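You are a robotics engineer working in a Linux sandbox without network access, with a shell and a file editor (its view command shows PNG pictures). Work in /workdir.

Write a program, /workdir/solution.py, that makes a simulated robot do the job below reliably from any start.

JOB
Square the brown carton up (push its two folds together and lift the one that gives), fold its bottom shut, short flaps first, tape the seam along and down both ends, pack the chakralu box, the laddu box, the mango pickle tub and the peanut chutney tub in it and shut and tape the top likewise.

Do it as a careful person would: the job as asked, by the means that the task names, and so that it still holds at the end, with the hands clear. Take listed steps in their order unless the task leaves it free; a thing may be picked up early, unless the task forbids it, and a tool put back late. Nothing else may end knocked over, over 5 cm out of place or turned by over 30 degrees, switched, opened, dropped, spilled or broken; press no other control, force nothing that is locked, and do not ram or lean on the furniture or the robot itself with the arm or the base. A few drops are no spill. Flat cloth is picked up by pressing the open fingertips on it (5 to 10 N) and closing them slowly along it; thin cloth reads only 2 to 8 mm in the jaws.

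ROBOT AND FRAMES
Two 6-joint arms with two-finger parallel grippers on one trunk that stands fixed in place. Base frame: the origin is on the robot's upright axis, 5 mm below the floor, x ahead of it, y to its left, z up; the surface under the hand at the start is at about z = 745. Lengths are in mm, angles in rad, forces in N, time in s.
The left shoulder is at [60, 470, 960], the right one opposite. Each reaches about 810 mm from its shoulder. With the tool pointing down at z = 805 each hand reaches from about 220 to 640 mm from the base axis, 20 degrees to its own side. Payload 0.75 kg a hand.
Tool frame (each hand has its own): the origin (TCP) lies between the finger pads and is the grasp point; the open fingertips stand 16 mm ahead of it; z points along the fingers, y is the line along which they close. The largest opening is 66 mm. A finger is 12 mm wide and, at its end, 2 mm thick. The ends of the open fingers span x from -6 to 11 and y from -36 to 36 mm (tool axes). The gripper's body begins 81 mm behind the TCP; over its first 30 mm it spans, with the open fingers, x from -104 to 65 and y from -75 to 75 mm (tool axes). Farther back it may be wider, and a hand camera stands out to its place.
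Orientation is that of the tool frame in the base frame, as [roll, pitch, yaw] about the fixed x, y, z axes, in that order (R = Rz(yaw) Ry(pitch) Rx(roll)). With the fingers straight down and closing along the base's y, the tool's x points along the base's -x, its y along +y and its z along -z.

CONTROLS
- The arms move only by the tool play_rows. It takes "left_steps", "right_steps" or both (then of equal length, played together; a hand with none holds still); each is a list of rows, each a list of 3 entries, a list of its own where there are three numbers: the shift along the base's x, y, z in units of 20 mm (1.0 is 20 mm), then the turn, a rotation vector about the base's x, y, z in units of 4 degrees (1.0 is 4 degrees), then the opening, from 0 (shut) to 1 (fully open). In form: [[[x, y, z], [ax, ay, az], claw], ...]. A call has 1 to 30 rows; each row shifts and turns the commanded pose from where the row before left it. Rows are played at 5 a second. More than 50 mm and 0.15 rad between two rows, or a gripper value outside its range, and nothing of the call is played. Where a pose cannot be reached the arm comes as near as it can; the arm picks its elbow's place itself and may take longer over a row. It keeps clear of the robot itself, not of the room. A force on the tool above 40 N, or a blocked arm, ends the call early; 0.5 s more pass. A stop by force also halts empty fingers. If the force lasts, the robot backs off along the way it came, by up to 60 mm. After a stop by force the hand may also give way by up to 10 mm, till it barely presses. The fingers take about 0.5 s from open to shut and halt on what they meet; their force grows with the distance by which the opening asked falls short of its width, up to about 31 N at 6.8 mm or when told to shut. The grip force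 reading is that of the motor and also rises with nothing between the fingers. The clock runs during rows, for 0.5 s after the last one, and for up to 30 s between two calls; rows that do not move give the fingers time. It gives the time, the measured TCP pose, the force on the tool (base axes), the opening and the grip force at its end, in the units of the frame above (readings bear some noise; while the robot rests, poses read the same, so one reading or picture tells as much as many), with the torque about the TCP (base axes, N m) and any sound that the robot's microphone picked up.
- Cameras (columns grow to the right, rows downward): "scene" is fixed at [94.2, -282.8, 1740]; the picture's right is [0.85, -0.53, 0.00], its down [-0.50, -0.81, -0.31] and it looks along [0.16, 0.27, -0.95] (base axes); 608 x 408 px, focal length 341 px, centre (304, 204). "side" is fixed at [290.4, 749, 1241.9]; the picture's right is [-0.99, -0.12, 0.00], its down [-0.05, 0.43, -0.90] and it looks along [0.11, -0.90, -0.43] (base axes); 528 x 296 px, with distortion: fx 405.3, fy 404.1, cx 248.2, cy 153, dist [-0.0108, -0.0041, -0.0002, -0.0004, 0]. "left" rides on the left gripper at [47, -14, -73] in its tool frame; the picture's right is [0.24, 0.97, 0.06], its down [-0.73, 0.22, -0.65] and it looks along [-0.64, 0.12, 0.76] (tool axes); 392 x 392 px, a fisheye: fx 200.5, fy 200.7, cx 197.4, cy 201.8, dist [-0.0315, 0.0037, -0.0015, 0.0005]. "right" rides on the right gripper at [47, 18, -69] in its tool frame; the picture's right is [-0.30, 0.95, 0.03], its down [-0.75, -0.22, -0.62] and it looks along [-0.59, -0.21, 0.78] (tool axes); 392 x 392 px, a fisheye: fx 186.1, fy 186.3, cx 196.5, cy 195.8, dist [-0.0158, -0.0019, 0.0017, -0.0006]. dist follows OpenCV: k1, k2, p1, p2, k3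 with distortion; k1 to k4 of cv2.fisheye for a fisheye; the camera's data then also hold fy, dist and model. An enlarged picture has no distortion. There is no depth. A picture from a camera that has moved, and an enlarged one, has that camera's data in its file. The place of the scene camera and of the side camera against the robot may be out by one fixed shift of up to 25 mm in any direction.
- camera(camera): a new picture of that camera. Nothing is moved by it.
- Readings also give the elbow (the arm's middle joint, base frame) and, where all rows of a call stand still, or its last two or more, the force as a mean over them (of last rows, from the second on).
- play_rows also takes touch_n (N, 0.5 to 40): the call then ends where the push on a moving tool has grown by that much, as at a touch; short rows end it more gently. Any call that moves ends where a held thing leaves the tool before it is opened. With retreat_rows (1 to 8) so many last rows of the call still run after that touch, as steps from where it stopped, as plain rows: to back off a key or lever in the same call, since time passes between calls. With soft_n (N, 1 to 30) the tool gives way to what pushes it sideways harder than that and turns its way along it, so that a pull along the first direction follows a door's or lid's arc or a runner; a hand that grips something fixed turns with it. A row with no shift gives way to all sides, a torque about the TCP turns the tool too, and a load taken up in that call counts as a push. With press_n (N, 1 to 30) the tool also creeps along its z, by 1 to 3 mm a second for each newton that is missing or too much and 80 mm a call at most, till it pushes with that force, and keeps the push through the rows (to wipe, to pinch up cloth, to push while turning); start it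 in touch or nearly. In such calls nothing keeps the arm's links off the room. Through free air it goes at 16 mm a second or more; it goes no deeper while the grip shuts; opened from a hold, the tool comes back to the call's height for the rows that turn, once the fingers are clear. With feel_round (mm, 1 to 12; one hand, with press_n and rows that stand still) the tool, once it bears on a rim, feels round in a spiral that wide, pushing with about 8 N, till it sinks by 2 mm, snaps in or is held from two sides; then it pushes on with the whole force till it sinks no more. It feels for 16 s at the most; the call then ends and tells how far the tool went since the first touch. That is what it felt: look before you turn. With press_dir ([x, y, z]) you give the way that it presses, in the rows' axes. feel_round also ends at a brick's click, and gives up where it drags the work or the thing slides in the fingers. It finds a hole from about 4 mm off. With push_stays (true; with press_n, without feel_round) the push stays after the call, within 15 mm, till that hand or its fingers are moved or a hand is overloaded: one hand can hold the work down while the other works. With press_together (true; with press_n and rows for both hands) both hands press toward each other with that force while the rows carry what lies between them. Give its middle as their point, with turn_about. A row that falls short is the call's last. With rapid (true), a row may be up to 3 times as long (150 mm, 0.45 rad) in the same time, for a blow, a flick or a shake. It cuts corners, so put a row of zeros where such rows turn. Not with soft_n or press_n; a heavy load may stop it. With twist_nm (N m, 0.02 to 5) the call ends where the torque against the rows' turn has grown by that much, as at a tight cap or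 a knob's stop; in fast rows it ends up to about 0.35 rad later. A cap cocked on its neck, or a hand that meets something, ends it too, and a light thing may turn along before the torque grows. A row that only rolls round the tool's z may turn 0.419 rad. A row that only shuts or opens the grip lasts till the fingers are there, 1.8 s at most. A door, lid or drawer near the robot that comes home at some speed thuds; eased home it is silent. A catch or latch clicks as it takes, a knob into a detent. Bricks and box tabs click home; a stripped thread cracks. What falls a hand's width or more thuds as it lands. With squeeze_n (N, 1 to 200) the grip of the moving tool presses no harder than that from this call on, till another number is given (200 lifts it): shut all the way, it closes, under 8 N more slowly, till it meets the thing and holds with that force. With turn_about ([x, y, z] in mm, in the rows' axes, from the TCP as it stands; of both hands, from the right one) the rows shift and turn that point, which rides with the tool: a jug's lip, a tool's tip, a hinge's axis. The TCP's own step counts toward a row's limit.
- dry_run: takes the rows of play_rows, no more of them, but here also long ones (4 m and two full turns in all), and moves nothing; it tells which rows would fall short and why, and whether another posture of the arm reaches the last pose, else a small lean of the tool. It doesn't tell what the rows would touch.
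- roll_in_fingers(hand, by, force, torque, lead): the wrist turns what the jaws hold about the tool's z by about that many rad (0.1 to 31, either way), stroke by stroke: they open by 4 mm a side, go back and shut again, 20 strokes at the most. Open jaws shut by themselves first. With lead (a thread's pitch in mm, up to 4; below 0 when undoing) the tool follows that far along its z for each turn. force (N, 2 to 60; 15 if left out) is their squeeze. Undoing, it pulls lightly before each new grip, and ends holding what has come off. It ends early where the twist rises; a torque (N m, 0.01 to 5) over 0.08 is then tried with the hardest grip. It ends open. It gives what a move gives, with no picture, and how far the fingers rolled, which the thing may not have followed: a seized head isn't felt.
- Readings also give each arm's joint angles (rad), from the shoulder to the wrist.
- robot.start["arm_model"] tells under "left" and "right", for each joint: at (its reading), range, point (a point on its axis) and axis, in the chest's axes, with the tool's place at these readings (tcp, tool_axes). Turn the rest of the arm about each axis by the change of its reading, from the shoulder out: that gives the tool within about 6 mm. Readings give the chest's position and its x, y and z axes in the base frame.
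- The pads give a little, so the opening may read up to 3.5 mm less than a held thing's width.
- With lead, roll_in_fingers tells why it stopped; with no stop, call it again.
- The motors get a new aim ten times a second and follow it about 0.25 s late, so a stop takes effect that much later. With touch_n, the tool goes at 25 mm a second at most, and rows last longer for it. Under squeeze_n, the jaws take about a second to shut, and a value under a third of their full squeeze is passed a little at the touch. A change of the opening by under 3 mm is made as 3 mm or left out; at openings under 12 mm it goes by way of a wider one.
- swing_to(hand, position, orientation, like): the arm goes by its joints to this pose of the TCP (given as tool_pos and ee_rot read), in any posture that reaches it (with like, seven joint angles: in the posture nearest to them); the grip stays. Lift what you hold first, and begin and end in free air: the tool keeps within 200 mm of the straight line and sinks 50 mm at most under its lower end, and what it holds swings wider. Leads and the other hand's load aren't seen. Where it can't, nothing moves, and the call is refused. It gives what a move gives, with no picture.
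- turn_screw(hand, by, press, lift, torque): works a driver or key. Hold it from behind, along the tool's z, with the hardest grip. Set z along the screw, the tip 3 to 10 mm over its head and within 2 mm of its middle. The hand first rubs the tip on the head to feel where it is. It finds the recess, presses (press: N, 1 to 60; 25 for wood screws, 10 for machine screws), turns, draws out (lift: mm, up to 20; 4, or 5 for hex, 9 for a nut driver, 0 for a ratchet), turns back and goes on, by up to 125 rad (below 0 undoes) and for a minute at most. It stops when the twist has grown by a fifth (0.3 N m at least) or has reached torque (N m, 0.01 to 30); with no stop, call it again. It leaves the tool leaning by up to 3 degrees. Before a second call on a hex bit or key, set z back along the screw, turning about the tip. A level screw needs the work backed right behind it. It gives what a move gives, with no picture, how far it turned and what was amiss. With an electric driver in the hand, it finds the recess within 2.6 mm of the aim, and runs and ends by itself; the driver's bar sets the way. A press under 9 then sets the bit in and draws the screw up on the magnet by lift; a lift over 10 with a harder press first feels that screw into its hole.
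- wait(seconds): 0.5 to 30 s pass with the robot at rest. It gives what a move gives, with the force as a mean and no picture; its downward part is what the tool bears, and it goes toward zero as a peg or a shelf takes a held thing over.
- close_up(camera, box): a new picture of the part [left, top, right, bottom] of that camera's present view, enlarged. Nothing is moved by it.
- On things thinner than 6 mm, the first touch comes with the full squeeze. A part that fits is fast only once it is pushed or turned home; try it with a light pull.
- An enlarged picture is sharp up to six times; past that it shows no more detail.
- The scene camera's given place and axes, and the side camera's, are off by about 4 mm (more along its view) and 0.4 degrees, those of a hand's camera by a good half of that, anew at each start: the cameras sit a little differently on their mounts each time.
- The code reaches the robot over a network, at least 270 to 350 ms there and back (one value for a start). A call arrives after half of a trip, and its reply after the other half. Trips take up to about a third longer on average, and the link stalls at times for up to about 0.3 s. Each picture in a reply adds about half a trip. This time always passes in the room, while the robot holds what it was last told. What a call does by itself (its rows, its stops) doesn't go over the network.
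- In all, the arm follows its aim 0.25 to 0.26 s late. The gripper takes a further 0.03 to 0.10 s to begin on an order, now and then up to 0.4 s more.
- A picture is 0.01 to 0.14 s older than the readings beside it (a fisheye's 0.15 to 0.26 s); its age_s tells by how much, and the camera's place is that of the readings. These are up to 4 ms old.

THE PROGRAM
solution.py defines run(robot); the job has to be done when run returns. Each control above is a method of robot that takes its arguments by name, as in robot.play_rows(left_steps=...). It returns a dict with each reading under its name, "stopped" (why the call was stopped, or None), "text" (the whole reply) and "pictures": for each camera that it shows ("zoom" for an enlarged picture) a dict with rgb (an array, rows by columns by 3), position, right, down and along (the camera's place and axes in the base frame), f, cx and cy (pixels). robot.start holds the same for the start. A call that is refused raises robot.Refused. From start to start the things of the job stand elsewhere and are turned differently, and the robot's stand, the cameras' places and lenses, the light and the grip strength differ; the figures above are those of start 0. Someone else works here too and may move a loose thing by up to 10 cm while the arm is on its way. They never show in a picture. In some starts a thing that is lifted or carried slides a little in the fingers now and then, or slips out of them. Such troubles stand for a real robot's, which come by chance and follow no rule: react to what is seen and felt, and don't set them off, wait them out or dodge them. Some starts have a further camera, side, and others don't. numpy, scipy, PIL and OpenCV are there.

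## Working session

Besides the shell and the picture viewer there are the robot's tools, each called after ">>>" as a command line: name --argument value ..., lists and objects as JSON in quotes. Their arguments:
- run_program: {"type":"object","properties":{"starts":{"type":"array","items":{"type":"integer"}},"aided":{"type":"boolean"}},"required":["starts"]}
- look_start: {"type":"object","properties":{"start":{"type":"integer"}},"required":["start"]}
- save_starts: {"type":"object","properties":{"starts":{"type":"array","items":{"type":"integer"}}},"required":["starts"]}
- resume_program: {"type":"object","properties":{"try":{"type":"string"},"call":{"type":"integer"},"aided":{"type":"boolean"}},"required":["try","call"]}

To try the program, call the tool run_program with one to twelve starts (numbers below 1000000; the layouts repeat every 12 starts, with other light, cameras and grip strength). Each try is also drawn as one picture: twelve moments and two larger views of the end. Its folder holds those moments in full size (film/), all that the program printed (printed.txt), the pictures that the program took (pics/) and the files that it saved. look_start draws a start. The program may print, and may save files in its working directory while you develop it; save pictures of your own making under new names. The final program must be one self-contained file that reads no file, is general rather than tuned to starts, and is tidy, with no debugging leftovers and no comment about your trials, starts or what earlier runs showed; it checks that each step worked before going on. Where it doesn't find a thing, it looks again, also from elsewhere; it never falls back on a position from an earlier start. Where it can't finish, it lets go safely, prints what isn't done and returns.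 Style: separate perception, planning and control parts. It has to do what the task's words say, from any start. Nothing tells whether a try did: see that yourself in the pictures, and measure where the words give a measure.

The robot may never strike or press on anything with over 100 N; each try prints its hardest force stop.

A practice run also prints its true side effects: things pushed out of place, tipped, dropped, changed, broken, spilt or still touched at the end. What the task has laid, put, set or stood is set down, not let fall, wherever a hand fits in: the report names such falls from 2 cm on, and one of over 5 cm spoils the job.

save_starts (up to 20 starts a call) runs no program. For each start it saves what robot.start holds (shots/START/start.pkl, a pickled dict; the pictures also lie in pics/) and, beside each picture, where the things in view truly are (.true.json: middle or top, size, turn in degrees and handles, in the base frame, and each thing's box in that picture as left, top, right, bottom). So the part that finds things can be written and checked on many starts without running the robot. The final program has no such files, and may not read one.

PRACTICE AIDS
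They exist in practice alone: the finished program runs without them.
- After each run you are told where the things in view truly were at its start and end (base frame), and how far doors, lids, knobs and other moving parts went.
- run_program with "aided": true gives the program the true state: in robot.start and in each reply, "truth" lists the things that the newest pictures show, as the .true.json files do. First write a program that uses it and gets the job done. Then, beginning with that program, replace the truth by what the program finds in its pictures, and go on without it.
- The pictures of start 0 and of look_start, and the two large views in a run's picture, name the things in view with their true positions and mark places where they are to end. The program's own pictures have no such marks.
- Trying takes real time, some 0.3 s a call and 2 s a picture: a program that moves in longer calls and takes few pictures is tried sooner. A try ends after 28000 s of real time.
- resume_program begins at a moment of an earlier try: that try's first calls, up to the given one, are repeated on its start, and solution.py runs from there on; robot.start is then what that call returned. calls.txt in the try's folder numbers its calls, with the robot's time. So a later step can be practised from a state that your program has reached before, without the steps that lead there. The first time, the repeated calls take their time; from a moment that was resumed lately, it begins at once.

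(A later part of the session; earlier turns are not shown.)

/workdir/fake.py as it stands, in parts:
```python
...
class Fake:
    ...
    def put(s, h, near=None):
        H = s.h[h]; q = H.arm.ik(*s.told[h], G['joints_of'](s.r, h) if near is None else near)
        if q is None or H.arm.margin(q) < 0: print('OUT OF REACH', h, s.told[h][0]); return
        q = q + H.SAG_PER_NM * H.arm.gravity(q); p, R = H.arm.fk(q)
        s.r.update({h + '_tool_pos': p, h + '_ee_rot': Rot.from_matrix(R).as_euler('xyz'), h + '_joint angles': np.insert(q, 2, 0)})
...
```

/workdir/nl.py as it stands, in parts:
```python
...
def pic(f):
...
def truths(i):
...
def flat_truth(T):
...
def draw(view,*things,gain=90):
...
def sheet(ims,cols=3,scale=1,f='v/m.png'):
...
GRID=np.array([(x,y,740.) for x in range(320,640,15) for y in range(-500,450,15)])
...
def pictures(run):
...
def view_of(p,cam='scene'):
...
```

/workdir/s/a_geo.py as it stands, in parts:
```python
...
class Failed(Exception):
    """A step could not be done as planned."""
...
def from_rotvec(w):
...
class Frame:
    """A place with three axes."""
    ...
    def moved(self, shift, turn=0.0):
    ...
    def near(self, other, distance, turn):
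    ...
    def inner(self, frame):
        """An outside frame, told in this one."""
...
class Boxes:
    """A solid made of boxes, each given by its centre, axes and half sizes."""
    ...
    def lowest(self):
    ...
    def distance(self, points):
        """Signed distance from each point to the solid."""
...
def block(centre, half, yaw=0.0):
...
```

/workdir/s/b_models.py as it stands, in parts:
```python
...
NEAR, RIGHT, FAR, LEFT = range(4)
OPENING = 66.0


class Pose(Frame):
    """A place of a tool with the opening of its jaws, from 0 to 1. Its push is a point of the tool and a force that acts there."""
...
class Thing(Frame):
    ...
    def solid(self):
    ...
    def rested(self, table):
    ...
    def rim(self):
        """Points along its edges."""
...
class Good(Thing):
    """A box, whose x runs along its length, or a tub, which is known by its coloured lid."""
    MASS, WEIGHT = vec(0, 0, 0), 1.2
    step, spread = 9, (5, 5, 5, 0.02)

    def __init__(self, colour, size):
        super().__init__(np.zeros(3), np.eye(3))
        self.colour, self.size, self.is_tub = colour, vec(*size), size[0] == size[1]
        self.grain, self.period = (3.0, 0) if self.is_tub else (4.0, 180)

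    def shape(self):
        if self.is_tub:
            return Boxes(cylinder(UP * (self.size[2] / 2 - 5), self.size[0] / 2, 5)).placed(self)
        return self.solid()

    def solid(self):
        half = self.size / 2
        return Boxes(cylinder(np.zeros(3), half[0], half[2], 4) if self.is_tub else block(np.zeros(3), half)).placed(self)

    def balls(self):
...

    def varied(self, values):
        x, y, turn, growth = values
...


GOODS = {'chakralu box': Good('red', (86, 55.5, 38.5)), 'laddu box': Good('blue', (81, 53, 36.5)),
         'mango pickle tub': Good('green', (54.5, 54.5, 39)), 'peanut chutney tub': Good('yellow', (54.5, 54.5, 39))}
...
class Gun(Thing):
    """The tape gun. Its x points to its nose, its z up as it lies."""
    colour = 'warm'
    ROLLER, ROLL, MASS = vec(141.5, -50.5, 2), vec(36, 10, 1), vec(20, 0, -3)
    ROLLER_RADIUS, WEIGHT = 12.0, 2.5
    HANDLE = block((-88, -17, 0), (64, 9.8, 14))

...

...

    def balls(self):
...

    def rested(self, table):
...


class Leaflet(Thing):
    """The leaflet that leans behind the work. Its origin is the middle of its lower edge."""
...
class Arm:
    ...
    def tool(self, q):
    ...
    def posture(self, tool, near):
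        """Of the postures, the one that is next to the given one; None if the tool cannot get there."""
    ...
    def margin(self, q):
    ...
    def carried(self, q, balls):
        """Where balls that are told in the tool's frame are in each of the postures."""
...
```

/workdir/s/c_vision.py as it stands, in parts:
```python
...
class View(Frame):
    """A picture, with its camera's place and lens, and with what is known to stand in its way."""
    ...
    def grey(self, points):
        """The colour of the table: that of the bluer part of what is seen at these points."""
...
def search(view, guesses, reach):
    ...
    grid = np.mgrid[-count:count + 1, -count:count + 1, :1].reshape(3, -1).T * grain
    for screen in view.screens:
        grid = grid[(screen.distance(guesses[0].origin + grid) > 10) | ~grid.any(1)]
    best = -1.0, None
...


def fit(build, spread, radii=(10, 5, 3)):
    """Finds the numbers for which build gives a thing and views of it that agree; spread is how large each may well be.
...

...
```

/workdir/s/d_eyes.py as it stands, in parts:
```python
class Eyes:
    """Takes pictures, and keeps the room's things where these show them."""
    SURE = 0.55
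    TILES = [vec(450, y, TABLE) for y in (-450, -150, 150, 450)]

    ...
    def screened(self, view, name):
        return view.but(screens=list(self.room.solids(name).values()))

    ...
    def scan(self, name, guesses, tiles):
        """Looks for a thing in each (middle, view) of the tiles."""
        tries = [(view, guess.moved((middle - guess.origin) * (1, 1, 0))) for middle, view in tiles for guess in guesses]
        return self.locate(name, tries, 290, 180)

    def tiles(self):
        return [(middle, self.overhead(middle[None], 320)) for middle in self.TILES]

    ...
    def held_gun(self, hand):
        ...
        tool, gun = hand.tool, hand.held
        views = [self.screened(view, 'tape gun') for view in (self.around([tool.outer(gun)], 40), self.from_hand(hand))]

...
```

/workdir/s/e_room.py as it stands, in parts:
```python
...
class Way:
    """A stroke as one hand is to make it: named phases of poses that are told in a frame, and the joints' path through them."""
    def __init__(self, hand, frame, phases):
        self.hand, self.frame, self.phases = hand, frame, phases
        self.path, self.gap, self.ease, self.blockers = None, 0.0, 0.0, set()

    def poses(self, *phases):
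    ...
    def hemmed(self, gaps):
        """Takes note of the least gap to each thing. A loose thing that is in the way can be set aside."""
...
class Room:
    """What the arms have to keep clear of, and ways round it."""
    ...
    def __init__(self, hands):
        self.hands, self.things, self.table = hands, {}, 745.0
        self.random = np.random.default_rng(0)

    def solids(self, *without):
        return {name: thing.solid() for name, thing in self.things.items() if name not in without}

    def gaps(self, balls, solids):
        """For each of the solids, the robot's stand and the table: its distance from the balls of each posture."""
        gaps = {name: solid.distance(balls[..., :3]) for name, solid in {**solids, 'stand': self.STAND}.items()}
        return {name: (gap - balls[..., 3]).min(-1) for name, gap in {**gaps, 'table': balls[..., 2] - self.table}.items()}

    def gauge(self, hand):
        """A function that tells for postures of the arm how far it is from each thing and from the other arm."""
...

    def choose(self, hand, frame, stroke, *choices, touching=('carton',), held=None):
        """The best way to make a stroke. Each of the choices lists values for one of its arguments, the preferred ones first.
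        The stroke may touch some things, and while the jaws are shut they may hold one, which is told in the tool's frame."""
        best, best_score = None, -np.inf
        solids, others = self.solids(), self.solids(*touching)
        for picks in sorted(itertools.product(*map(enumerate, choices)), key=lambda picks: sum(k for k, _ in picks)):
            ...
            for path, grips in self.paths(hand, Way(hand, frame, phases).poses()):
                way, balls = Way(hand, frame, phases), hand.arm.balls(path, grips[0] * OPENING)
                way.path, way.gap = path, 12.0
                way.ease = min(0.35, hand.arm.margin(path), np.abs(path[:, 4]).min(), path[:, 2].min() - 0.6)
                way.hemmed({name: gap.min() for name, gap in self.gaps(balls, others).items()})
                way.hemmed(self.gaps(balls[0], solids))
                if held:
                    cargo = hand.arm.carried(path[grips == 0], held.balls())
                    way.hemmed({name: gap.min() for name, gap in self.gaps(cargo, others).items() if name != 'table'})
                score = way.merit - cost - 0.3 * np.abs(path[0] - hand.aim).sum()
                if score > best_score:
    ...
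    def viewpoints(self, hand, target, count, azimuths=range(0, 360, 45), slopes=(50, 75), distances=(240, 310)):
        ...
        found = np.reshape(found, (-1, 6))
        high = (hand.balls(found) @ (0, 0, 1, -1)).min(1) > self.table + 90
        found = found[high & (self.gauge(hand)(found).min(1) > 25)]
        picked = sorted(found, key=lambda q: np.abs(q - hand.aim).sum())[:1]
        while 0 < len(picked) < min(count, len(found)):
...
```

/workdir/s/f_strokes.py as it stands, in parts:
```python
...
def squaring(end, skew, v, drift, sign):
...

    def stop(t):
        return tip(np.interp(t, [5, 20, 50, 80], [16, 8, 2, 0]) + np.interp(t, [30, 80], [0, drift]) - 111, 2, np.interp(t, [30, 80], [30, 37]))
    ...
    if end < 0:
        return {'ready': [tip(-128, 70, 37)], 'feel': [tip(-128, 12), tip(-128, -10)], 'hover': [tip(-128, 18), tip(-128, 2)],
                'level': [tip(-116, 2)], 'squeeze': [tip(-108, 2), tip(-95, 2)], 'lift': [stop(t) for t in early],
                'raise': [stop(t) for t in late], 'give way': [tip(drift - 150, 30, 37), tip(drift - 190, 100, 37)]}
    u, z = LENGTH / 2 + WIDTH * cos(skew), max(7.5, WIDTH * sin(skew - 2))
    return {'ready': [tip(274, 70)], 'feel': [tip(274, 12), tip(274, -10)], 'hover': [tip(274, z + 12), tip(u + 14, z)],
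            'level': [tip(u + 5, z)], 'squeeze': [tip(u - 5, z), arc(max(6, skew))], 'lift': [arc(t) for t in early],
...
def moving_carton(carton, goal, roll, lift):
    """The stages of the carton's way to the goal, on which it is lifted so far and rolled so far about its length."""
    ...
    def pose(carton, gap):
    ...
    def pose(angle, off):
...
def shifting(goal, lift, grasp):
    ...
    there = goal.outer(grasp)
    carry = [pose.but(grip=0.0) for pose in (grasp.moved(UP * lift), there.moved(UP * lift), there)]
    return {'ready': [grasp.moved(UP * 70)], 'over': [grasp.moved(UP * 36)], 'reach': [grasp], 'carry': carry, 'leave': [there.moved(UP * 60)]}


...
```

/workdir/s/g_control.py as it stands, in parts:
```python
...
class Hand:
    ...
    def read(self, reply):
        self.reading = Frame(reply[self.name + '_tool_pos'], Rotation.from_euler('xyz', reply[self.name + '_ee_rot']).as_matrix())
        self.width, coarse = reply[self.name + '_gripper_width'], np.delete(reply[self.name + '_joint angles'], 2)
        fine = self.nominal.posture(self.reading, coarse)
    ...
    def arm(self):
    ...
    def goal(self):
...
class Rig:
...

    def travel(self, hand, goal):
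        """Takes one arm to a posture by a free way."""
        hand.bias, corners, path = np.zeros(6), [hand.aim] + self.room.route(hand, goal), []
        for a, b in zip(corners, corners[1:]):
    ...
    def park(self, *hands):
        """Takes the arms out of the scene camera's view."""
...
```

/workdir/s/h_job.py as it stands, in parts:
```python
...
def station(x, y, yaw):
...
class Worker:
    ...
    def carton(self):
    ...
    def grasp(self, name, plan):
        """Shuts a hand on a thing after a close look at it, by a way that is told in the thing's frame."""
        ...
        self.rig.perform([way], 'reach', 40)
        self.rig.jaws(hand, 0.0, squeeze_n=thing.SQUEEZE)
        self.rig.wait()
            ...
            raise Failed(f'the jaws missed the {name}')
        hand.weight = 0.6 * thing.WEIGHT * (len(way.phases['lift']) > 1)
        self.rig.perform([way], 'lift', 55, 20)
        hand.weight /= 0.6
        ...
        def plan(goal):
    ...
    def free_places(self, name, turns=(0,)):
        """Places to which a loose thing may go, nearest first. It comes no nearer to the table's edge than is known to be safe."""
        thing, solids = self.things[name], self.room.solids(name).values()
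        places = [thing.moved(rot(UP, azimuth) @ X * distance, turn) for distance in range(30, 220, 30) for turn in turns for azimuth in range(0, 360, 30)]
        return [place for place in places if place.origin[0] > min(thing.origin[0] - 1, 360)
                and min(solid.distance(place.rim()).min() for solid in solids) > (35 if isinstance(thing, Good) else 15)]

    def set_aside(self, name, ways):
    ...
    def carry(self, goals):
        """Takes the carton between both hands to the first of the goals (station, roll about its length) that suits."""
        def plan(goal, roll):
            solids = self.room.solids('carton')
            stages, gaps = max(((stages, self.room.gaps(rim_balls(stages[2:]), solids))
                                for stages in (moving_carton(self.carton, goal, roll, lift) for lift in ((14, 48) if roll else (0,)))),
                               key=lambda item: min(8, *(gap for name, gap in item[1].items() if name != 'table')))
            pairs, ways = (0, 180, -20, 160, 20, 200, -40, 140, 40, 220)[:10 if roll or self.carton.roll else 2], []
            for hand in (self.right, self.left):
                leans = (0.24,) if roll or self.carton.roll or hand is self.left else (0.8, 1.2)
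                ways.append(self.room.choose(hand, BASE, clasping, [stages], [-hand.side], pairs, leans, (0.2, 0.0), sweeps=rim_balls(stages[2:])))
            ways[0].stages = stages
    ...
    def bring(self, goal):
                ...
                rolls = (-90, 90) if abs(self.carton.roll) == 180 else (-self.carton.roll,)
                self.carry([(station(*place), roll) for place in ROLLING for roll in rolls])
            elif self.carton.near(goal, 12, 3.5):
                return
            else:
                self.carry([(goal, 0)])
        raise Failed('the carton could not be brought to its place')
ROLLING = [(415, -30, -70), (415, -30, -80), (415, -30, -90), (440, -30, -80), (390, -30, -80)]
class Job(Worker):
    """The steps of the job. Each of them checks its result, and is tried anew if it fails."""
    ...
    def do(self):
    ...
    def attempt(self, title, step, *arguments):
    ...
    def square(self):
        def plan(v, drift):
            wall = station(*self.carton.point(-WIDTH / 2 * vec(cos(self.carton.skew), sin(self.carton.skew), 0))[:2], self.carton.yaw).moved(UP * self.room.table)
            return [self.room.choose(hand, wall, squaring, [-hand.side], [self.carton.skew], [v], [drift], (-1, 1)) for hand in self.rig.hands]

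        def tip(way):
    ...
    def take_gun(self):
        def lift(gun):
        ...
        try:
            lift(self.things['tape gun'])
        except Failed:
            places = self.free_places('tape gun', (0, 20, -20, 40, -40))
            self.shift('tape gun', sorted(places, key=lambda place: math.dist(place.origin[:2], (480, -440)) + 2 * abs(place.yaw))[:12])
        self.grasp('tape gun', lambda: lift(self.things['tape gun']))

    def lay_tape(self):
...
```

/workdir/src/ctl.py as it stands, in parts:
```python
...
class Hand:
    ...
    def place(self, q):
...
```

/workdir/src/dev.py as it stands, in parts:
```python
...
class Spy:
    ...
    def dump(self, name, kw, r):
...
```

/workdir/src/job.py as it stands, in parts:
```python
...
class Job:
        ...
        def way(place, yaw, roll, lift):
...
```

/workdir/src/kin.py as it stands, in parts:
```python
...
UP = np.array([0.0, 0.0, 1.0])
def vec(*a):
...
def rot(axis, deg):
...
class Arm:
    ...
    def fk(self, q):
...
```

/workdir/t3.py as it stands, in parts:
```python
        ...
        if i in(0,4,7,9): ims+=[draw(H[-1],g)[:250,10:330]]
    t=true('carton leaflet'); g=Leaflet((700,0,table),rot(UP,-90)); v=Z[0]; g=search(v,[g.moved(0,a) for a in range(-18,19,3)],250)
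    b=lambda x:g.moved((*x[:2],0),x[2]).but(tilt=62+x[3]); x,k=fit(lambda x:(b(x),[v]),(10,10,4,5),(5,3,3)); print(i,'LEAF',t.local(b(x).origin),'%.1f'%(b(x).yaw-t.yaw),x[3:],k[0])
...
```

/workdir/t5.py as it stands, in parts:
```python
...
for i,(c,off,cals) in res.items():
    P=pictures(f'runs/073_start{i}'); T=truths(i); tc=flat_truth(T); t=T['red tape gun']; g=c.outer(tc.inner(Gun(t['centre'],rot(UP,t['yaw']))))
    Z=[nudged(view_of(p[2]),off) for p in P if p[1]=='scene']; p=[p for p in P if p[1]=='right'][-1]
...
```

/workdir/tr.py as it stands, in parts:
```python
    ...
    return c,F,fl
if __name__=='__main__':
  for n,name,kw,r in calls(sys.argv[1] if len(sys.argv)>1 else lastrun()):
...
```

```bash
cd /workdir && python3 - <<'E'
def sub(f,*pairs):
    s=open(f).read()
    for a,b in pairs:
        assert a in s,(f,a); s=s.replace(a,b)
    open(f,'w').write(s)
sub('s/b_models.py',("OPENING = 66.0\n","OPENING, TABLE = 66.0, 745.0\n"),
 ("    MASS, WEIGHT = vec(0, 0, 0), 1.2\n","    MASS, WEIGHT, SQUEEZE = vec(0, 0, 0), 1.2, 10\n"),
 ("    ROLLER_RADIUS, WEIGHT = 12.0, 2.5\n","    ROLLER_RADIUS, WEIGHT, SQUEEZE = 12.0, 2.5, 200\n"),
 ("    colour = 'warm'\n","    colour, thickness = 'warm', 21.0\n"),
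 ("""else (4.0, 180)
""","""else (4.0, 180)

    @property
    def thickness(self):
        return self.size[1]
"""))
sub('s/c_vision.py',("""    for screen in view.screens:
        grid""","""    grid = grid[np.linalg.norm(grid, axis=1) <= reach]
    for screen in view.screens:
        grid"""),("radii=(10, 5, 3)","radii=(8, 4, 3)"))
sub('s/e_room.py',("touching=('carton',), held=None):","touching=('carton',), takes=None, sweeps=np.zeros((0, 4))):"),
 ("The stroke may touch some things, and while the jaws are shut they may hold one, which is told in the tool's frame.","The stroke may touch some things, take one of them along, or move one through the balls that it sweeps."),
 ("""                way, balls = Way(hand, frame, phases), hand.arm.balls(path, grips[0] * OPENING)
                way.path, way.gap = path, 12.0
                way.ease = min(0.35, hand.arm.margin(path), np.abs(path[:, 4]).min(), path[:, 2].min() - 0.6)
                way.hemmed({name: gap.min() for name, gap in self.gaps(balls, others).items()})
                way.hemmed(self.gaps(balls[0], solids))
                if held:
                    cargo = hand.arm.carried(path[grips == 0], held.balls())
                    way.hemmed({name: gap.min() for name, gap in self.gaps(cargo, others).items() if name != 'table'})
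""","""                way, balls = Way(hand, frame, phases), hand.arm.balls(path, hand.width if hand.held else grips[0] * OPENING)
                held = way.poses('reach')[0].inner(takes) if takes else hand.held
                cargo = hand.arm.carried(path[grips == 0], held.balls()) if held else [sweeps]
                way.path, way.swept = path, np.vstack([*balls, *cargo])
                way.ease = min(0.35, hand.arm.margin(path), np.abs(path[:, 4]).min(), path[:, 2].min() - 0.6)
                way.hemmed(self.gaps(way.swept, others))
                way.hemmed(self.gaps(balls[0], solids))
                way.hemmed({} if 'table' in touching else self.gaps(np.vstack(balls), {'table': solids['table']}))
"""),("self.solids(), self.solids(*touching)","self.solids(), self.solids('table', *touching)"),
 ("self.path, self.gap, self.ease, self.blockers = None, 0.0, 0.0, set()","self.path, self.swept, self.gap, self.ease, self.blockers = None, None, 12.0, 0.0, set()"),
 ("""        return {name: thing.solid() for name, thing in self.things.items() if name not in without}

    def gaps(self, balls, solids):
        \"\"\"For each of the solids, the robot's stand and the table: its distance from the balls of each posture.\"\"\"
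        gaps = {name: solid.distance(balls[..., :3]) for name, solid in {**solids, 'stand': self.STAND}.items()}
        return {name: (gap - balls[..., 3]).min(-1) for name, gap in {**gaps, 'table': balls[..., 2] - self.table}.items()}
""","""        solids = {'stand': self.STAND, 'table': Boxes(block((500, 0, self.table - 300), (900, 1400, 300)))}
        solids.update((name, thing.solid()) for name, thing in self.things.items())
        return {name: solid for name, solid in solids.items() if name not in without}

    @staticmethod
    def gaps(balls, solids):
        \"\"\"Each solid's distance from a set of balls, or from each of many sets.\"\"\"
        return {name: (solid.distance(balls[..., :3]) - balls[..., 3]).min(-1) for name, solid in solids.items()}
"""),("""        self.hands, self.things, self.table = hands, {}, 745.0
""","""        self.hands, self.things = hands, {}
        self.table = TABLE + 65  # keeps the arms above the things till these and the table have been found
"""),("""        high = (hand.balls(found) @ (0, 0, 1, -1)).min(1) > self.table + 90
        found = found[high & (self.gauge(hand)(found).min(1) > 25)]
""","""        found = found[self.gauge(hand)(found).min(1) > 25]
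"""))
sub('s/f_strokes.py',("""    carry = [pose.but(grip=0.0) for pose in (grasp.moved(UP * lift), there.moved(UP * lift), there)]
    return {'ready': [grasp.moved(UP * 70)], 'over': [grasp.moved(UP * 36)], 'reach': [grasp], 'carry': carry, 'leave': [there.moved(UP * 60)]}
""","""    shut = [pose.but(grip=0.0) for pose in (grasp, grasp.moved(UP * lift), there.moved(UP * lift), there)]
    return {'ready': [grasp.moved(UP * 70)], 'over': [grasp.moved(UP * 36)], 'reach': [grasp], 'lift': shut[:2], 'carry': shut[2:],
            'leave': [there.moved(UP * 60)]}
"""))
sub('s/g_control.py',('''    def travel(self, hand, goal):
        """Takes one arm to a posture by a free way."""
''','''    def travel(self, hand, goal, grip=None):
        """Takes one arm to a posture by a free way. Its jaws are set while it is parked."""
        if grip not in (None, hand.grip):
            self.park(hand)
            hand.grip = grip
'''))
sub('s/d_eyes.py',("self.room.solids(name).values()","self.room.solids(name, 'table').values()"))
sub('s/h_job.py',("""        hand.weight = 0.6 * thing.WEIGHT * (len(way.phases['lift']) > 1)
""","""        hand.weight = 0.6 * thing.WEIGHT * (way.poses('lift')[-1].origin[2] > hand.goal.origin[2] + 10)
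"""),("self.room.solids(name).values()","self.room.solids(name, 'table').values()"),
("""        def plan(goal, roll):
            solids = self.room.solids('carton')
            stages, gaps = max(((stages, self.room.gaps(rim_balls(stages[2:]), solids))
                                for stages in (moving_carton(self.carton, goal, roll, lift) for lift in ((14, 48) if roll else (0,)))),
                               key=lambda item: min(8, *(gap for name, gap in item[1].items() if name != 'table')))
""","""        def plan(goal, roll, lift):
            stages = moving_carton(self.carton, goal, roll, lift)
            sweeps = np.insert(np.vstack([stage.rim() for stage in stages[2:]]), 3, 2.0, axis=1)
"""),("sweeps=rim_balls(stages[2:])","sweeps=sweeps"),
("(station(*place), roll) for place in ROLLING for roll in rolls]","(station(*place), roll, lift) for lift in (14, 48) for place in ROLLING for roll in rolls]"),
("self.carry([(goal, 0)])","self.carry([(goal, 0, 0)])"),("elif self.carton.near(goal, 12, 3.5)","elif goal is None or self.carton.near(goal, 12, 3.5)"))
E
cat > sub.py <<'E'
def sub(f,*pairs):
    f='/workdir/s/'+f if '/' not in f else f; s=open(f).read()
    for a,b in pairs:
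        assert s.count(a)==1,(f,s.count(a),a); s=s.replace(a,b)
    open(f,'w').write(s)
E
cat > fk.py <<'E'
# kinematic stand-in for the whole job: python3 fk.py [-v] LAYOUT...
from nl import *
V='-v' in sys.argv
class Fake:
    class Refused(Exception): pass
    def __init__(s,i):
        s.start=pickle.load(open(f'/workdir/shots/{i}/start.pkl','rb')); s.r={k:v for k,v in s.start.items() if k!='pictures'}|dict(stopped=None,text=''); s.n=0; s.t=0
    def bind(s,job): s.job=job; s.h={h.name:h for h in job.rig.hands}; s.told={n:h.told for n,h in s.h.items()}; s.w={}
    def put(s,h,near=None):
        H=s.h[h]; old=np.delete(s.r[h+'_joint angles'],2); q=H.nominal.posture(s.told[h],old if near is None else near)
        if q is None or H.arm.margin(q)<0: print('   OUT OF REACH',h,s.told[h].origin); return
        s.r[h+'_joint angles']=np.insert(q,2,0)
    def done(s,t):
        for h,H in s.h.items():
            if np.abs(np.delete(s.r[h+'_joint angles'],2)-H.aim).max()>0.2: print('   POSTURE',h)
            T=H.nominal.tool(H.aim); s.r.update({h+'_tool_pos':T.origin,h+'_ee_rot':Rotation.from_matrix(T.axes).as_euler('xyz'),h+'_joint angles':np.insert(H.aim,2,0)})
        s.n+=1; s.t+=t+0.35; return dict(s.r,heard='rip '*5)
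    def play_rows(s,**kw):
        for h in s.h:
            for d,w,g in kw.get(h+'_steps',[]):
                n=len(kw[h+'_steps']); assert n<=30 and np.linalg.norm(d)<=2.5 and np.linalg.norm(w)*4<=8.59
                s.told[h]=Frame(s.told[h].origin+np.array(d)*20,from_rotvec(np.radians(w)*4)@s.told[h].axes); s.put(h)
                if g>0: s.w[h]=0
                elif 'squeeze_n' in kw: s.w[h]=21 if kw['squeeze_n']>100 else 53
                s.r[h+'_gripper_width']=max(66*g,s.w.get(h,0))
        return s.done(n/5+0.5)
    def swing_to(s,hand,position,orientation,like):
        s.told[hand]=Frame(position,Rotation.from_euler('xyz',orientation).as_matrix()); s.put(hand,np.delete(like,2)); return s.done(2)
    def wait(s,seconds): return s.done(seconds)
def world(i):
    T=truths(i); c=flat_truth(T); table=c.solid().lowest(); W={'carton':c}
    ex=json.load(open('/workdir/extra.json')).get(str(i),{}); T=ex|T
    for n,g in {'tape gun':Gun(BASE.origin,BASE.axes),**GOODS}.items():
        t=T[n.replace('tape','red tape')]; W[n]=g.moved(t['centre'],t['yaw']).rested(table)
    t=T['carton leaflet']; l=Leaflet(t['centre'],rot(UP,t['yaw'])); W['leaflet']=l.moved(-l.axes[:,1]*81).rested(table)
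    return W,table
def setup(i):
    r=Fake(i); job=Job(r); r.bind(job); W,table=world(i); E=job.eyes
    def find(name,*g):
        if name=='carton' and job.todo[0][0].startswith('find'): g=[W[name]]
        job.things[name]=g[0]; return True
    def locate(name,tries,reach,span): job.things[name]=W[name] if reach>200 else tries[0][1]; return True
    E.find=find; E.locate=locate; E.overhead=E.around=E.from_hand=lambda *a:None; E.moved_things=lambda:[]; E.flap_angles=lambda *f:[80]*len(f); E.taped=lambda *a:True; E.held_gun=lambda h:h.held
    import nl; nl.calibrate=lambda c,s,shots:((c,np.zeros(6),list(shots)),np.ones((1,2)))
    job.TRIES=1
    return r,job
def short(n): return n.split()[0]
if __name__=='__main__':
  for i in [int(a) for a in sys.argv[1:] if a.isdigit()]:
    r,job=setup(i); t0=time.time(); print('== layout',i); ap=job.approach; sa=job.shift; bad=[]
    def approach(plan):
        t=time.time(); ways=ap(plan); m=min(w.merit for w in ways)
        if V or m<9 or time.time()-t>15: print('  ',job.todo[0][0],list(ways[0].phases)[1:3],*['%s gap %.0f ease %.2f'%(w.hand.name[0],w.gap,w.ease) for w in ways],job.carton.origin[:2].round(),round(job.carton.yaw),job.carton.roll,'%.0fs'%(time.time()-t))
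        return ways
    def shift(n,g):
        a=job.things[n]; sa(n,g); print('   shifted',n,a.origin[:2].round(),job.things[n].origin[:2].round(),round(job.things[n].yaw-a.yaw),'for',job.todo[0][0])
    job.approach=approach; job.shift=shift
    job.do(); print('   calls',r.n,'robot time %.0f'%r.t,'cpu %.0f'%(time.time()-t0))
E
for i in 1 5 8 10; do grep -il "tape gun" runs/*_start$i/* 2>/dev/null | head -3; done; ls pics; python3 - <<'E'
import sys; sys.path.insert(0,'/workdir')
from nl import *
for i in (1,5,8,10):
    T=truths(i); print(i,[(T[n]['centre'],T[n]['yaw']) if n in T else None for n in('red tape gun','carton leaflet')])
E
```

```text
runs/002_start1/printed.txt
runs/073_start1/printed.txt
runs/073_start1/solution.py
runs/073_start5/printed.txt
runs/073_start5/solution.py
runs/073_start8/solution.py
runs/073_start10/solution.py
1 [None, ([773.0, -5.0, 869.0], -91.0)]
5 [None, ([787.0, 36.0, 871.0], -79.0)]
8 [None, None]
10 [None, None]
```

```bash
cd /workdir && cat > t9.py <<'E'
from nl import *
ims=[]; out={}
for i in (1,5,8,10):
    P=pictures(f'runs/073_start{i}'); v=view_of(P[0][2]); R=Room([]); R.table=flat_truth(truths(i)).solid().lowest(); E=object.__new__(Eyes); E.room=R; v0=View(pic(f'shots/{i}/pics/000_scene.png')); v0=View(pic(f'shots/{i}/pics/000_scene.png'),v0.grey(GRID))
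    t0=time.time(); a=E.locate('leaflet',[(v0,Leaflet((690,0,R.table),rot(UP,-90)))],280,180); R.things['carton']=flat_truth(truths(i))
    b=E.scan('tape gun',[Gun(BASE.origin,BASE.axes).rested(R.table)],[(E.TILES[0],v)]); print(i,a,b,time.time()-t0,[(t.origin,round(t.yaw)) for t in R.things.values()])
    ims+=[draw(v0,*R.things.values()),draw(v,*R.things.values())]
    out[i]={n:dict(centre=(t.origin+(k=='leaflet')*81*t.axes[:,1]).tolist(),yaw=t.yaw) for k,n in(('leaflet','carton leaflet'),('tape gun','red tape gun')) if (t:=R.things.get(k))}
json.dump(out,open('extra.json','w')); sheet(ims,4,0.8)
E
python3 t9.py
```

```text
1 True True 1.3022620677947998 [(array([695.8,  -8. , 736.2]), -91), (array([396.2,  -6.1, 742.4]), -104), (array([ 699.9, -400.5,  765.2]), 8)]
5 True False 1.2982001304626465 [(array([705.5,  25. , 738.1]), -79), (array([478.8,   9.2, 744.3]), -81)]
8 True True 1.2559669017791748 [(array([664.7, -40.9, 731.1]), -80), (array([402.5, -34.9, 737.3]), -87), (array([ 677.9, -331.6,  760.1]), -33)]
10 True True 1.3416528701782227 [(array([687.1,   0.7, 737.6]), -92), (array([442. , -78.2, 743.8]), -82), (array([ 672.8, -446. ,  766.6]), 42)]
```

View /workdir/v/m.png

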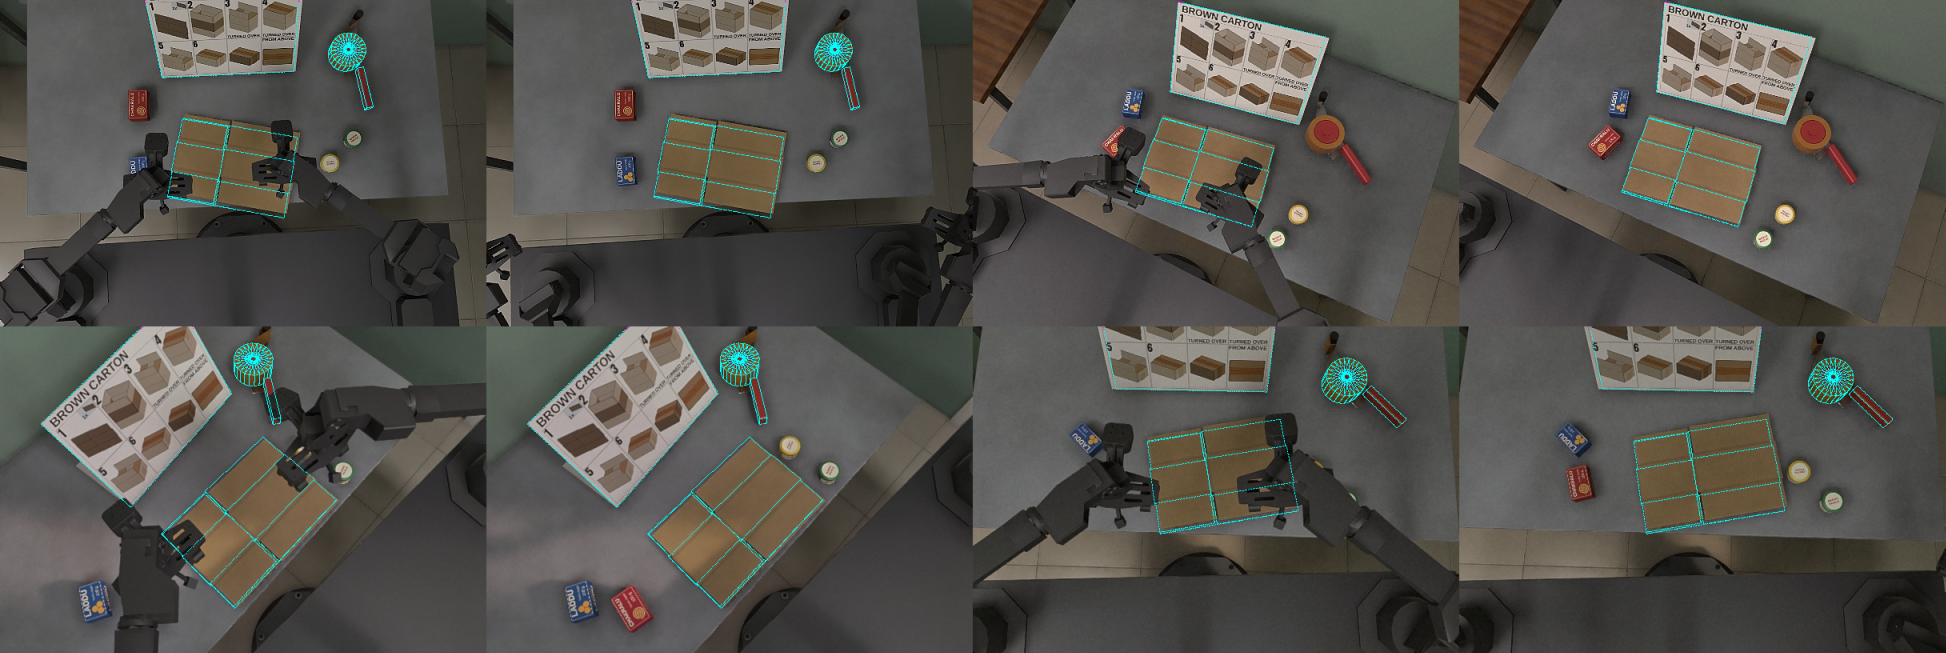

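```bash
cd /workdir && python3 - <<'E'
from sub import sub
sub('d_eyes.py',("[vec(450, y, TABLE) for y in (-450, -150, 150, 450)]","[vec(x, y, TABLE) for x in (330, 640) for y in (-400, 0, 400)]"),("tries, 290, 180","tries, 260, 180"),("middle[None], 320","middle[None], 300"))
sub('/workdir/t9.py',("E.TILES[0]","E.TILES[3]"))
E
python3 t9.py | sed -n 2p; timeout 550 python3 fk.py -v 11 2>&1 | tail -50
```

```text
5 True True 1.1287596225738525 [(array([705.5,  25. , 738.1]), -79), (array([478.8,   9.2, 744.3]), -81), (array([ 726. , -307. ,  767.1]), 56)]
== layout 11
Trying to square the carton up: the left hand has no room or reach for squaring.
Not done: square the carton up; fold the bottom's short flaps; fold the bottom's far flap; fold the bottom's near flap; tape the bottom; turn the carton over; pack the chakralu box; pack the laddu box; pack the mango pickle tub; pack the peanut chutney tub; fold the top's short flaps; fold the top's far flap; fold the top's near flap; tape the top; put the tape gun back.
   calls 88 robot time 196 cpu 1
```

```bash
cd /workdir && python3 - <<'E'
from sub import sub
sub('h_job.py',("[v], [drift], (-1, 1)) for hand","[v], [drift], (-1, 1), touching=('carton', 'table'))\n                    for hand"))
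sub('/workdir/fk.py',("class Fake:","""_hem=Way.hemmed; SEEN=[]
def hem(w,g):
    _hem(w,g); w.why=getattr(w,'why',{})|{k.split()[0]:round(float(x)) for k,x in g.items() if x<8}; SEEN.append(w); del SEEN[:-300]
Way.hemmed=hem
_ch=Room.choose
def ch(room,*a,**k):
    SEEN.clear()
    try: return _ch(room,*a,**k)
    except Failed as e: raise Failed(str(e)+str([(w.why,round(w.ease,2)) for w in sorted(SEEN,key=lambda w:-w.gap)[:1]]))
Room.choose=ch
class Fake:"""),("'%s gap %.0f ease %.2f'%(w.hand.name[0],w.gap,w.ease)","'%s %s ease %.2f'%(w.hand.name[0],w.why or '',w.ease)"),("    job.do(); print(","    while job.todo and job.attempt(*job.todo[0]): job.todo.pop(0)\n    print('FAILED' if job.todo else '',"))
E
timeout 550 python3 fk.py -v 11 2>&1 | tail -50
```

```text
== layout 11
   square the carton up ['over', 'reach'] l  ease 0.35 [460. -23.] -79 90 0s
   shifted laddu box [435. 315.] [487. 345.] 0 for square the carton up
   square the carton up ['over', 'reach'] r  ease 0.34 [460. -23.] -79 90 0s
   shifted mango pickle tub [ 531. -264.] [ 591. -264.] 0 for square the carton up
   square the carton up ['feel', 'hover'] l  ease 0.35 r  ease 0.35 [460. -23.] -79 90 0s
   fold the bottom's short flaps ['press', 'carry'] r  ease 0.34 l  ease 0.35 [458. -13.] -79 90 0s
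   fold the bottom's short flaps ['press', 'carry'] r  ease 0.35 l  ease 0.35 [415. -30.] -70 0 0s
   fold the bottom's short flaps ['fold', 'leave'] l  ease 0.35 r  ease 0.30 [412. -54.] -56 0 0s
   fold the bottom's far flap ['fold', 'leave'] l  ease 0.24 r  ease 0.21 [412. -54.] -56 0 0s
   fold the bottom's near flap ['touch', 'fold'] r  ease 0.35 l  ease 0.35 [412. -54.] -56 0 0s
   tape the bottom ['over', 'reach'] r  ease 0.12 [412. -54.] -56 0 0s
   shifted tape gun [ 482. -432.] [ 452. -432.] 0 for tape the bottom
Trying to tape the bottom: the right hand has no room or reach for lifting the gun[].
FAILED    calls 221 robot time 647 cpu 3
```

```bash
cd /workdir && python3 - <<'E'
from sub import sub
sub('f_strokes.py',("""    def stop(t):""","""    def feel(u):
        return [tip(u, 12), tip(u, 0).but(push=(Pose.TIP, 4.5 * UP @ tip(u, 0).axes))]

    def stop(t):"""),("[tip(-128, 12), tip(-128, -10)]","feel(-128)"),("[tip(274, 12), tip(274, -10)]","feel(274)"),
("[tip(drift - 150, 30, 37), tip(drift - 190, 100, 37)]","[tip(drift - 135, 30, 37), tip(drift - 160, 100, 37)]"))
sub('h_job.py',("""        try:
            lift(self.things['tape gun'])
        except Failed:
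            places = self.free_places('tape gun', (0, 20, -20, 40, -40))
            self.shift('tape gun', sorted(places, key=lambda place: math.dist(place.origin[:2], (480, -440)) + 2 * abs(place.yaw))[:12])
""","""        def handy(gun):
            try:
                return lift(gun)[0].ease > 0.1
            except Failed:
                return False

        if not handy(self.things['tape gun']):
            self.shift('tape gun', list(itertools.islice(filter(handy, self.free_places('tape gun', (0, 15, -15, 30, -30))), 6)))
"""),("""        places = [thing.moved(rot(UP, azimuth) @ X * distance, turn) for distance in range(30, 220, 30) for turn in turns for azimuth in range(0, 360, 30)]
        return [place for place in places if place.origin[0] > min(thing.origin[0] - 1, 360)
                and min(solid.distance(place.rim()).min() for solid in solids) > (35 if isinstance(thing, Good) else 15)]
""","""        places = (thing.moved(rot(UP, azimuth) @ X * distance, turn) for distance in range(0, 220, 30) for turn in turns
                  for azimuth in range(0, 360, 30 if distance else 360))
        return (place for place in places if place.origin[0] > min(thing.origin[0] - 1, 360)
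                and min(solid.distance(place.rim()).min() for solid in solids) > (35 if isinstance(thing, Good) else 15))
"""))
E
(timeout 550 python3 fk.py 0 1 2 3 4 5 > /tmp/a.txt 2>&1 &  timeout 550 python3 fk.py 6 7 8 9 10 11 > /tmp/b.txt 2>&1; wait); cat /tmp/a.txt /tmp/b.txt
```

```text
== layout 0
   shifted peanut chutney tub [ 361. -332.] [ 413. -362.] 0 for square the carton up
   shifted laddu box [318. 220.] [348. 272.] 0 for turn the carton over
   shifted laddu box [348. 272.] [438. 272.] 0 for pack the chakralu box
    calls 521 robot time 1671 cpu 9
== layout 1
   shifted laddu box [387. 285.] [361. 300.] 0 for square the carton up
   shifted tape gun [ 700. -401.] [ 648. -371.] 15 for tape the bottom
   tape the bottom ['over', 'reach'] r {'table': 5} ease 0.11 [412. -54.] -56 0 0s
   shifted laddu box [361. 300.] [361. 330.] 0 for pack the chakralu box
   tape the top ['over', 'reach'] r {'table': 5} ease 0.11 [412. -54.] -56 0 0s
   shifted tape gun [ 648. -371.] [ 700. -401.] -15 for put the tape gun back
    calls 538 robot time 1709 cpu 21
== layout 2
Trying to square the carton up: the left hand has no room or reach for shifting[].
FAILED    calls 83 robot time 199 cpu 1
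== layout 3
Trying to square the carton up: the right hand has no room or reach for shifting[].
FAILED    calls 86 robot time 203 cpu 1
== layout 4
   shifted chakralu box [255. 243.] [345. 399.] 0 for square the carton up
   shifted tape gun [ 542. -364.] [ 542. -364.] 15 for tape the bottom
   pack the chakralu box ['press', 'carry'] r  ease 0.35 l {'laddu': 4} ease 0.35 [415. -30.] -70 0 0s
   shifted tape gun [ 542. -364.] [ 542. -364.] -15 for put the tape gun back
    calls 521 robot time 1695 cpu 10
== layout 5
   shifted chakralu box [428. 282.] [503. 412.] 0 for square the carton up
   shifted tape gun [ 726. -307.] [ 636. -307.] -30 for tape the bottom
   tape the bottom ['over', 'reach'] r {'table': 5} ease 0.12 [412. -54.] -56 0 0s
   shifted peanut chutney tub [ 465. -295.] [ 435. -347.] 0 for turn the carton over
   tape the top ['over', 'reach'] r {'table': 5} ease 0.12 [412. -54.] -56 0 0s
   shifted tape gun [ 636. -307.] [ 726. -307.] 30 for put the tape gun back
    calls 539 robot time 1709 cpu 27
== layout 6
   shifted chakralu box [493. 277.] [538. 355.] 0 for square the carton up
   shifted mango pickle tub [ 349. -254.] [ 394. -332.] 0 for square the carton up
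   tape the bottom ['over', 'reach'] r {'table': 5} ease 0.17 [412. -54.] -56 0 0s
   shifted tape gun [ 550. -310.] [ 610. -310.] 0 for turn the carton over
   shifted laddu box [307. 266.] [307. 326.] 0 for pack the chakralu box
   shifted tape gun [ 610. -310.] [ 610. -310.] -15 for tape the top
   tape the top ['over', 'reach'] r {'table': 5} ease 0.22 [412. -54.] -56 0 0s
   shifted tape gun [ 610. -310.] [ 550. -310.] 15 for put the tape gun back
    calls 564 robot time 1758 cpu 12
== layout 7
   shifted chakralu box [352. 273.] [397. 351.] 0 for square the carton up
   tape the bottom ['over', 'reach'] r {'table': 5} ease 0.28 [412. -54.] -56 0 0s
   tape the top ['over', 'reach'] r {'table': 5} ease 0.28 [412. -54.] -56 0 0s
    calls 519 robot time 1707 cpu 10
== layout 8
   shifted chakralu box [411. 295.] [489. 250.] 0 for square the carton up
   shifted peanut chutney tub [ 447. -258.] [ 492. -336.] 0 for square the carton up
   shifted peanut chutney tub [ 492. -336.] [ 432. -336.] 0 for tape the bottom
   shifted tape gun [ 678. -332.] [ 618. -436.] 15 for tape the bottom
   tape the bottom ['over', 'reach'] r {'table': 5} ease 0.25 [412. -54.] -56 0 0s
   fold the top's short flaps ['press', 'carry'] r  ease 0.25 l {'stand': 4} ease 0.34 [407. -80.] -94 0 0s
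   tape the top ['over', 'reach'] r {'table': 5} ease 0.25 [412. -54.] -56 0 0s
   tape the top ['right end', 'first half'] r {'stand': 2} ease 0.24 l  ease 0.21 [412. -54.] -56 0 0s
   shifted tape gun [ 618. -436.] [ 678. -332.] -15 for put the tape gun back
    calls 538 robot time 1717 cpu 32
== layout 9
   shifted chakralu box [312. 256.] [312. 376.] 0 for square the carton up
   shifted tape gun [ 560. -366.] [ 560. -366.] 30 for tape the bottom
   tape the bottom ['over', 'reach'] r {'table': 5} ease 0.27 [412. -54.] -56 0 0s
   tape the top ['over', 'reach'] r {'table': 5} ease 0.27 [412. -54.] -56 0 0s
   shifted tape gun [ 560. -366.] [ 560. -366.] -30 for put the tape gun back
    calls 518 robot time 1687 cpu 13
== layout 10
   shifted chakralu box [413. 253.] [413. 313.] 0 for square the carton up
   shifted peanut chutney tub [ 430. -307.] [ 580. -307.] 0 for square the carton up
   shifted tape gun [ 673. -446.] [ 643. -446.] -15 for tape the bottom
   tape the bottom ['over', 'reach'] r {'table': 5} ease 0.10 [412. -54.] -56 0 0s
   tape the top ['over', 'reach'] r {'table': 5} ease 0.10 [412. -54.] -56 0 0s
   shifted tape gun [ 643. -446.] [ 673. -446.] 15 for put the tape gun back
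    calls 539 robot time 1731 cpu 20
== layout 11
   shifted mango pickle tub [ 531. -264.] [ 591. -264.] 0 for square the carton up
   shifted tape gun [ 482. -432.] [ 482. -432.] -15 for tape the bottom
   tape the bottom ['over', 'reach'] r {'table': 5} ease 0.25 [412. -54.] -56 0 0s
   tape the top ['over', 'reach'] r {'table': 5} ease 0.25 [412. -54.] -56 0 0s
   shifted tape gun [ 482. -432.] [ 482. -432.] 15 for put the tape gun back
    calls 529 robot time 1677 cpu 12
```

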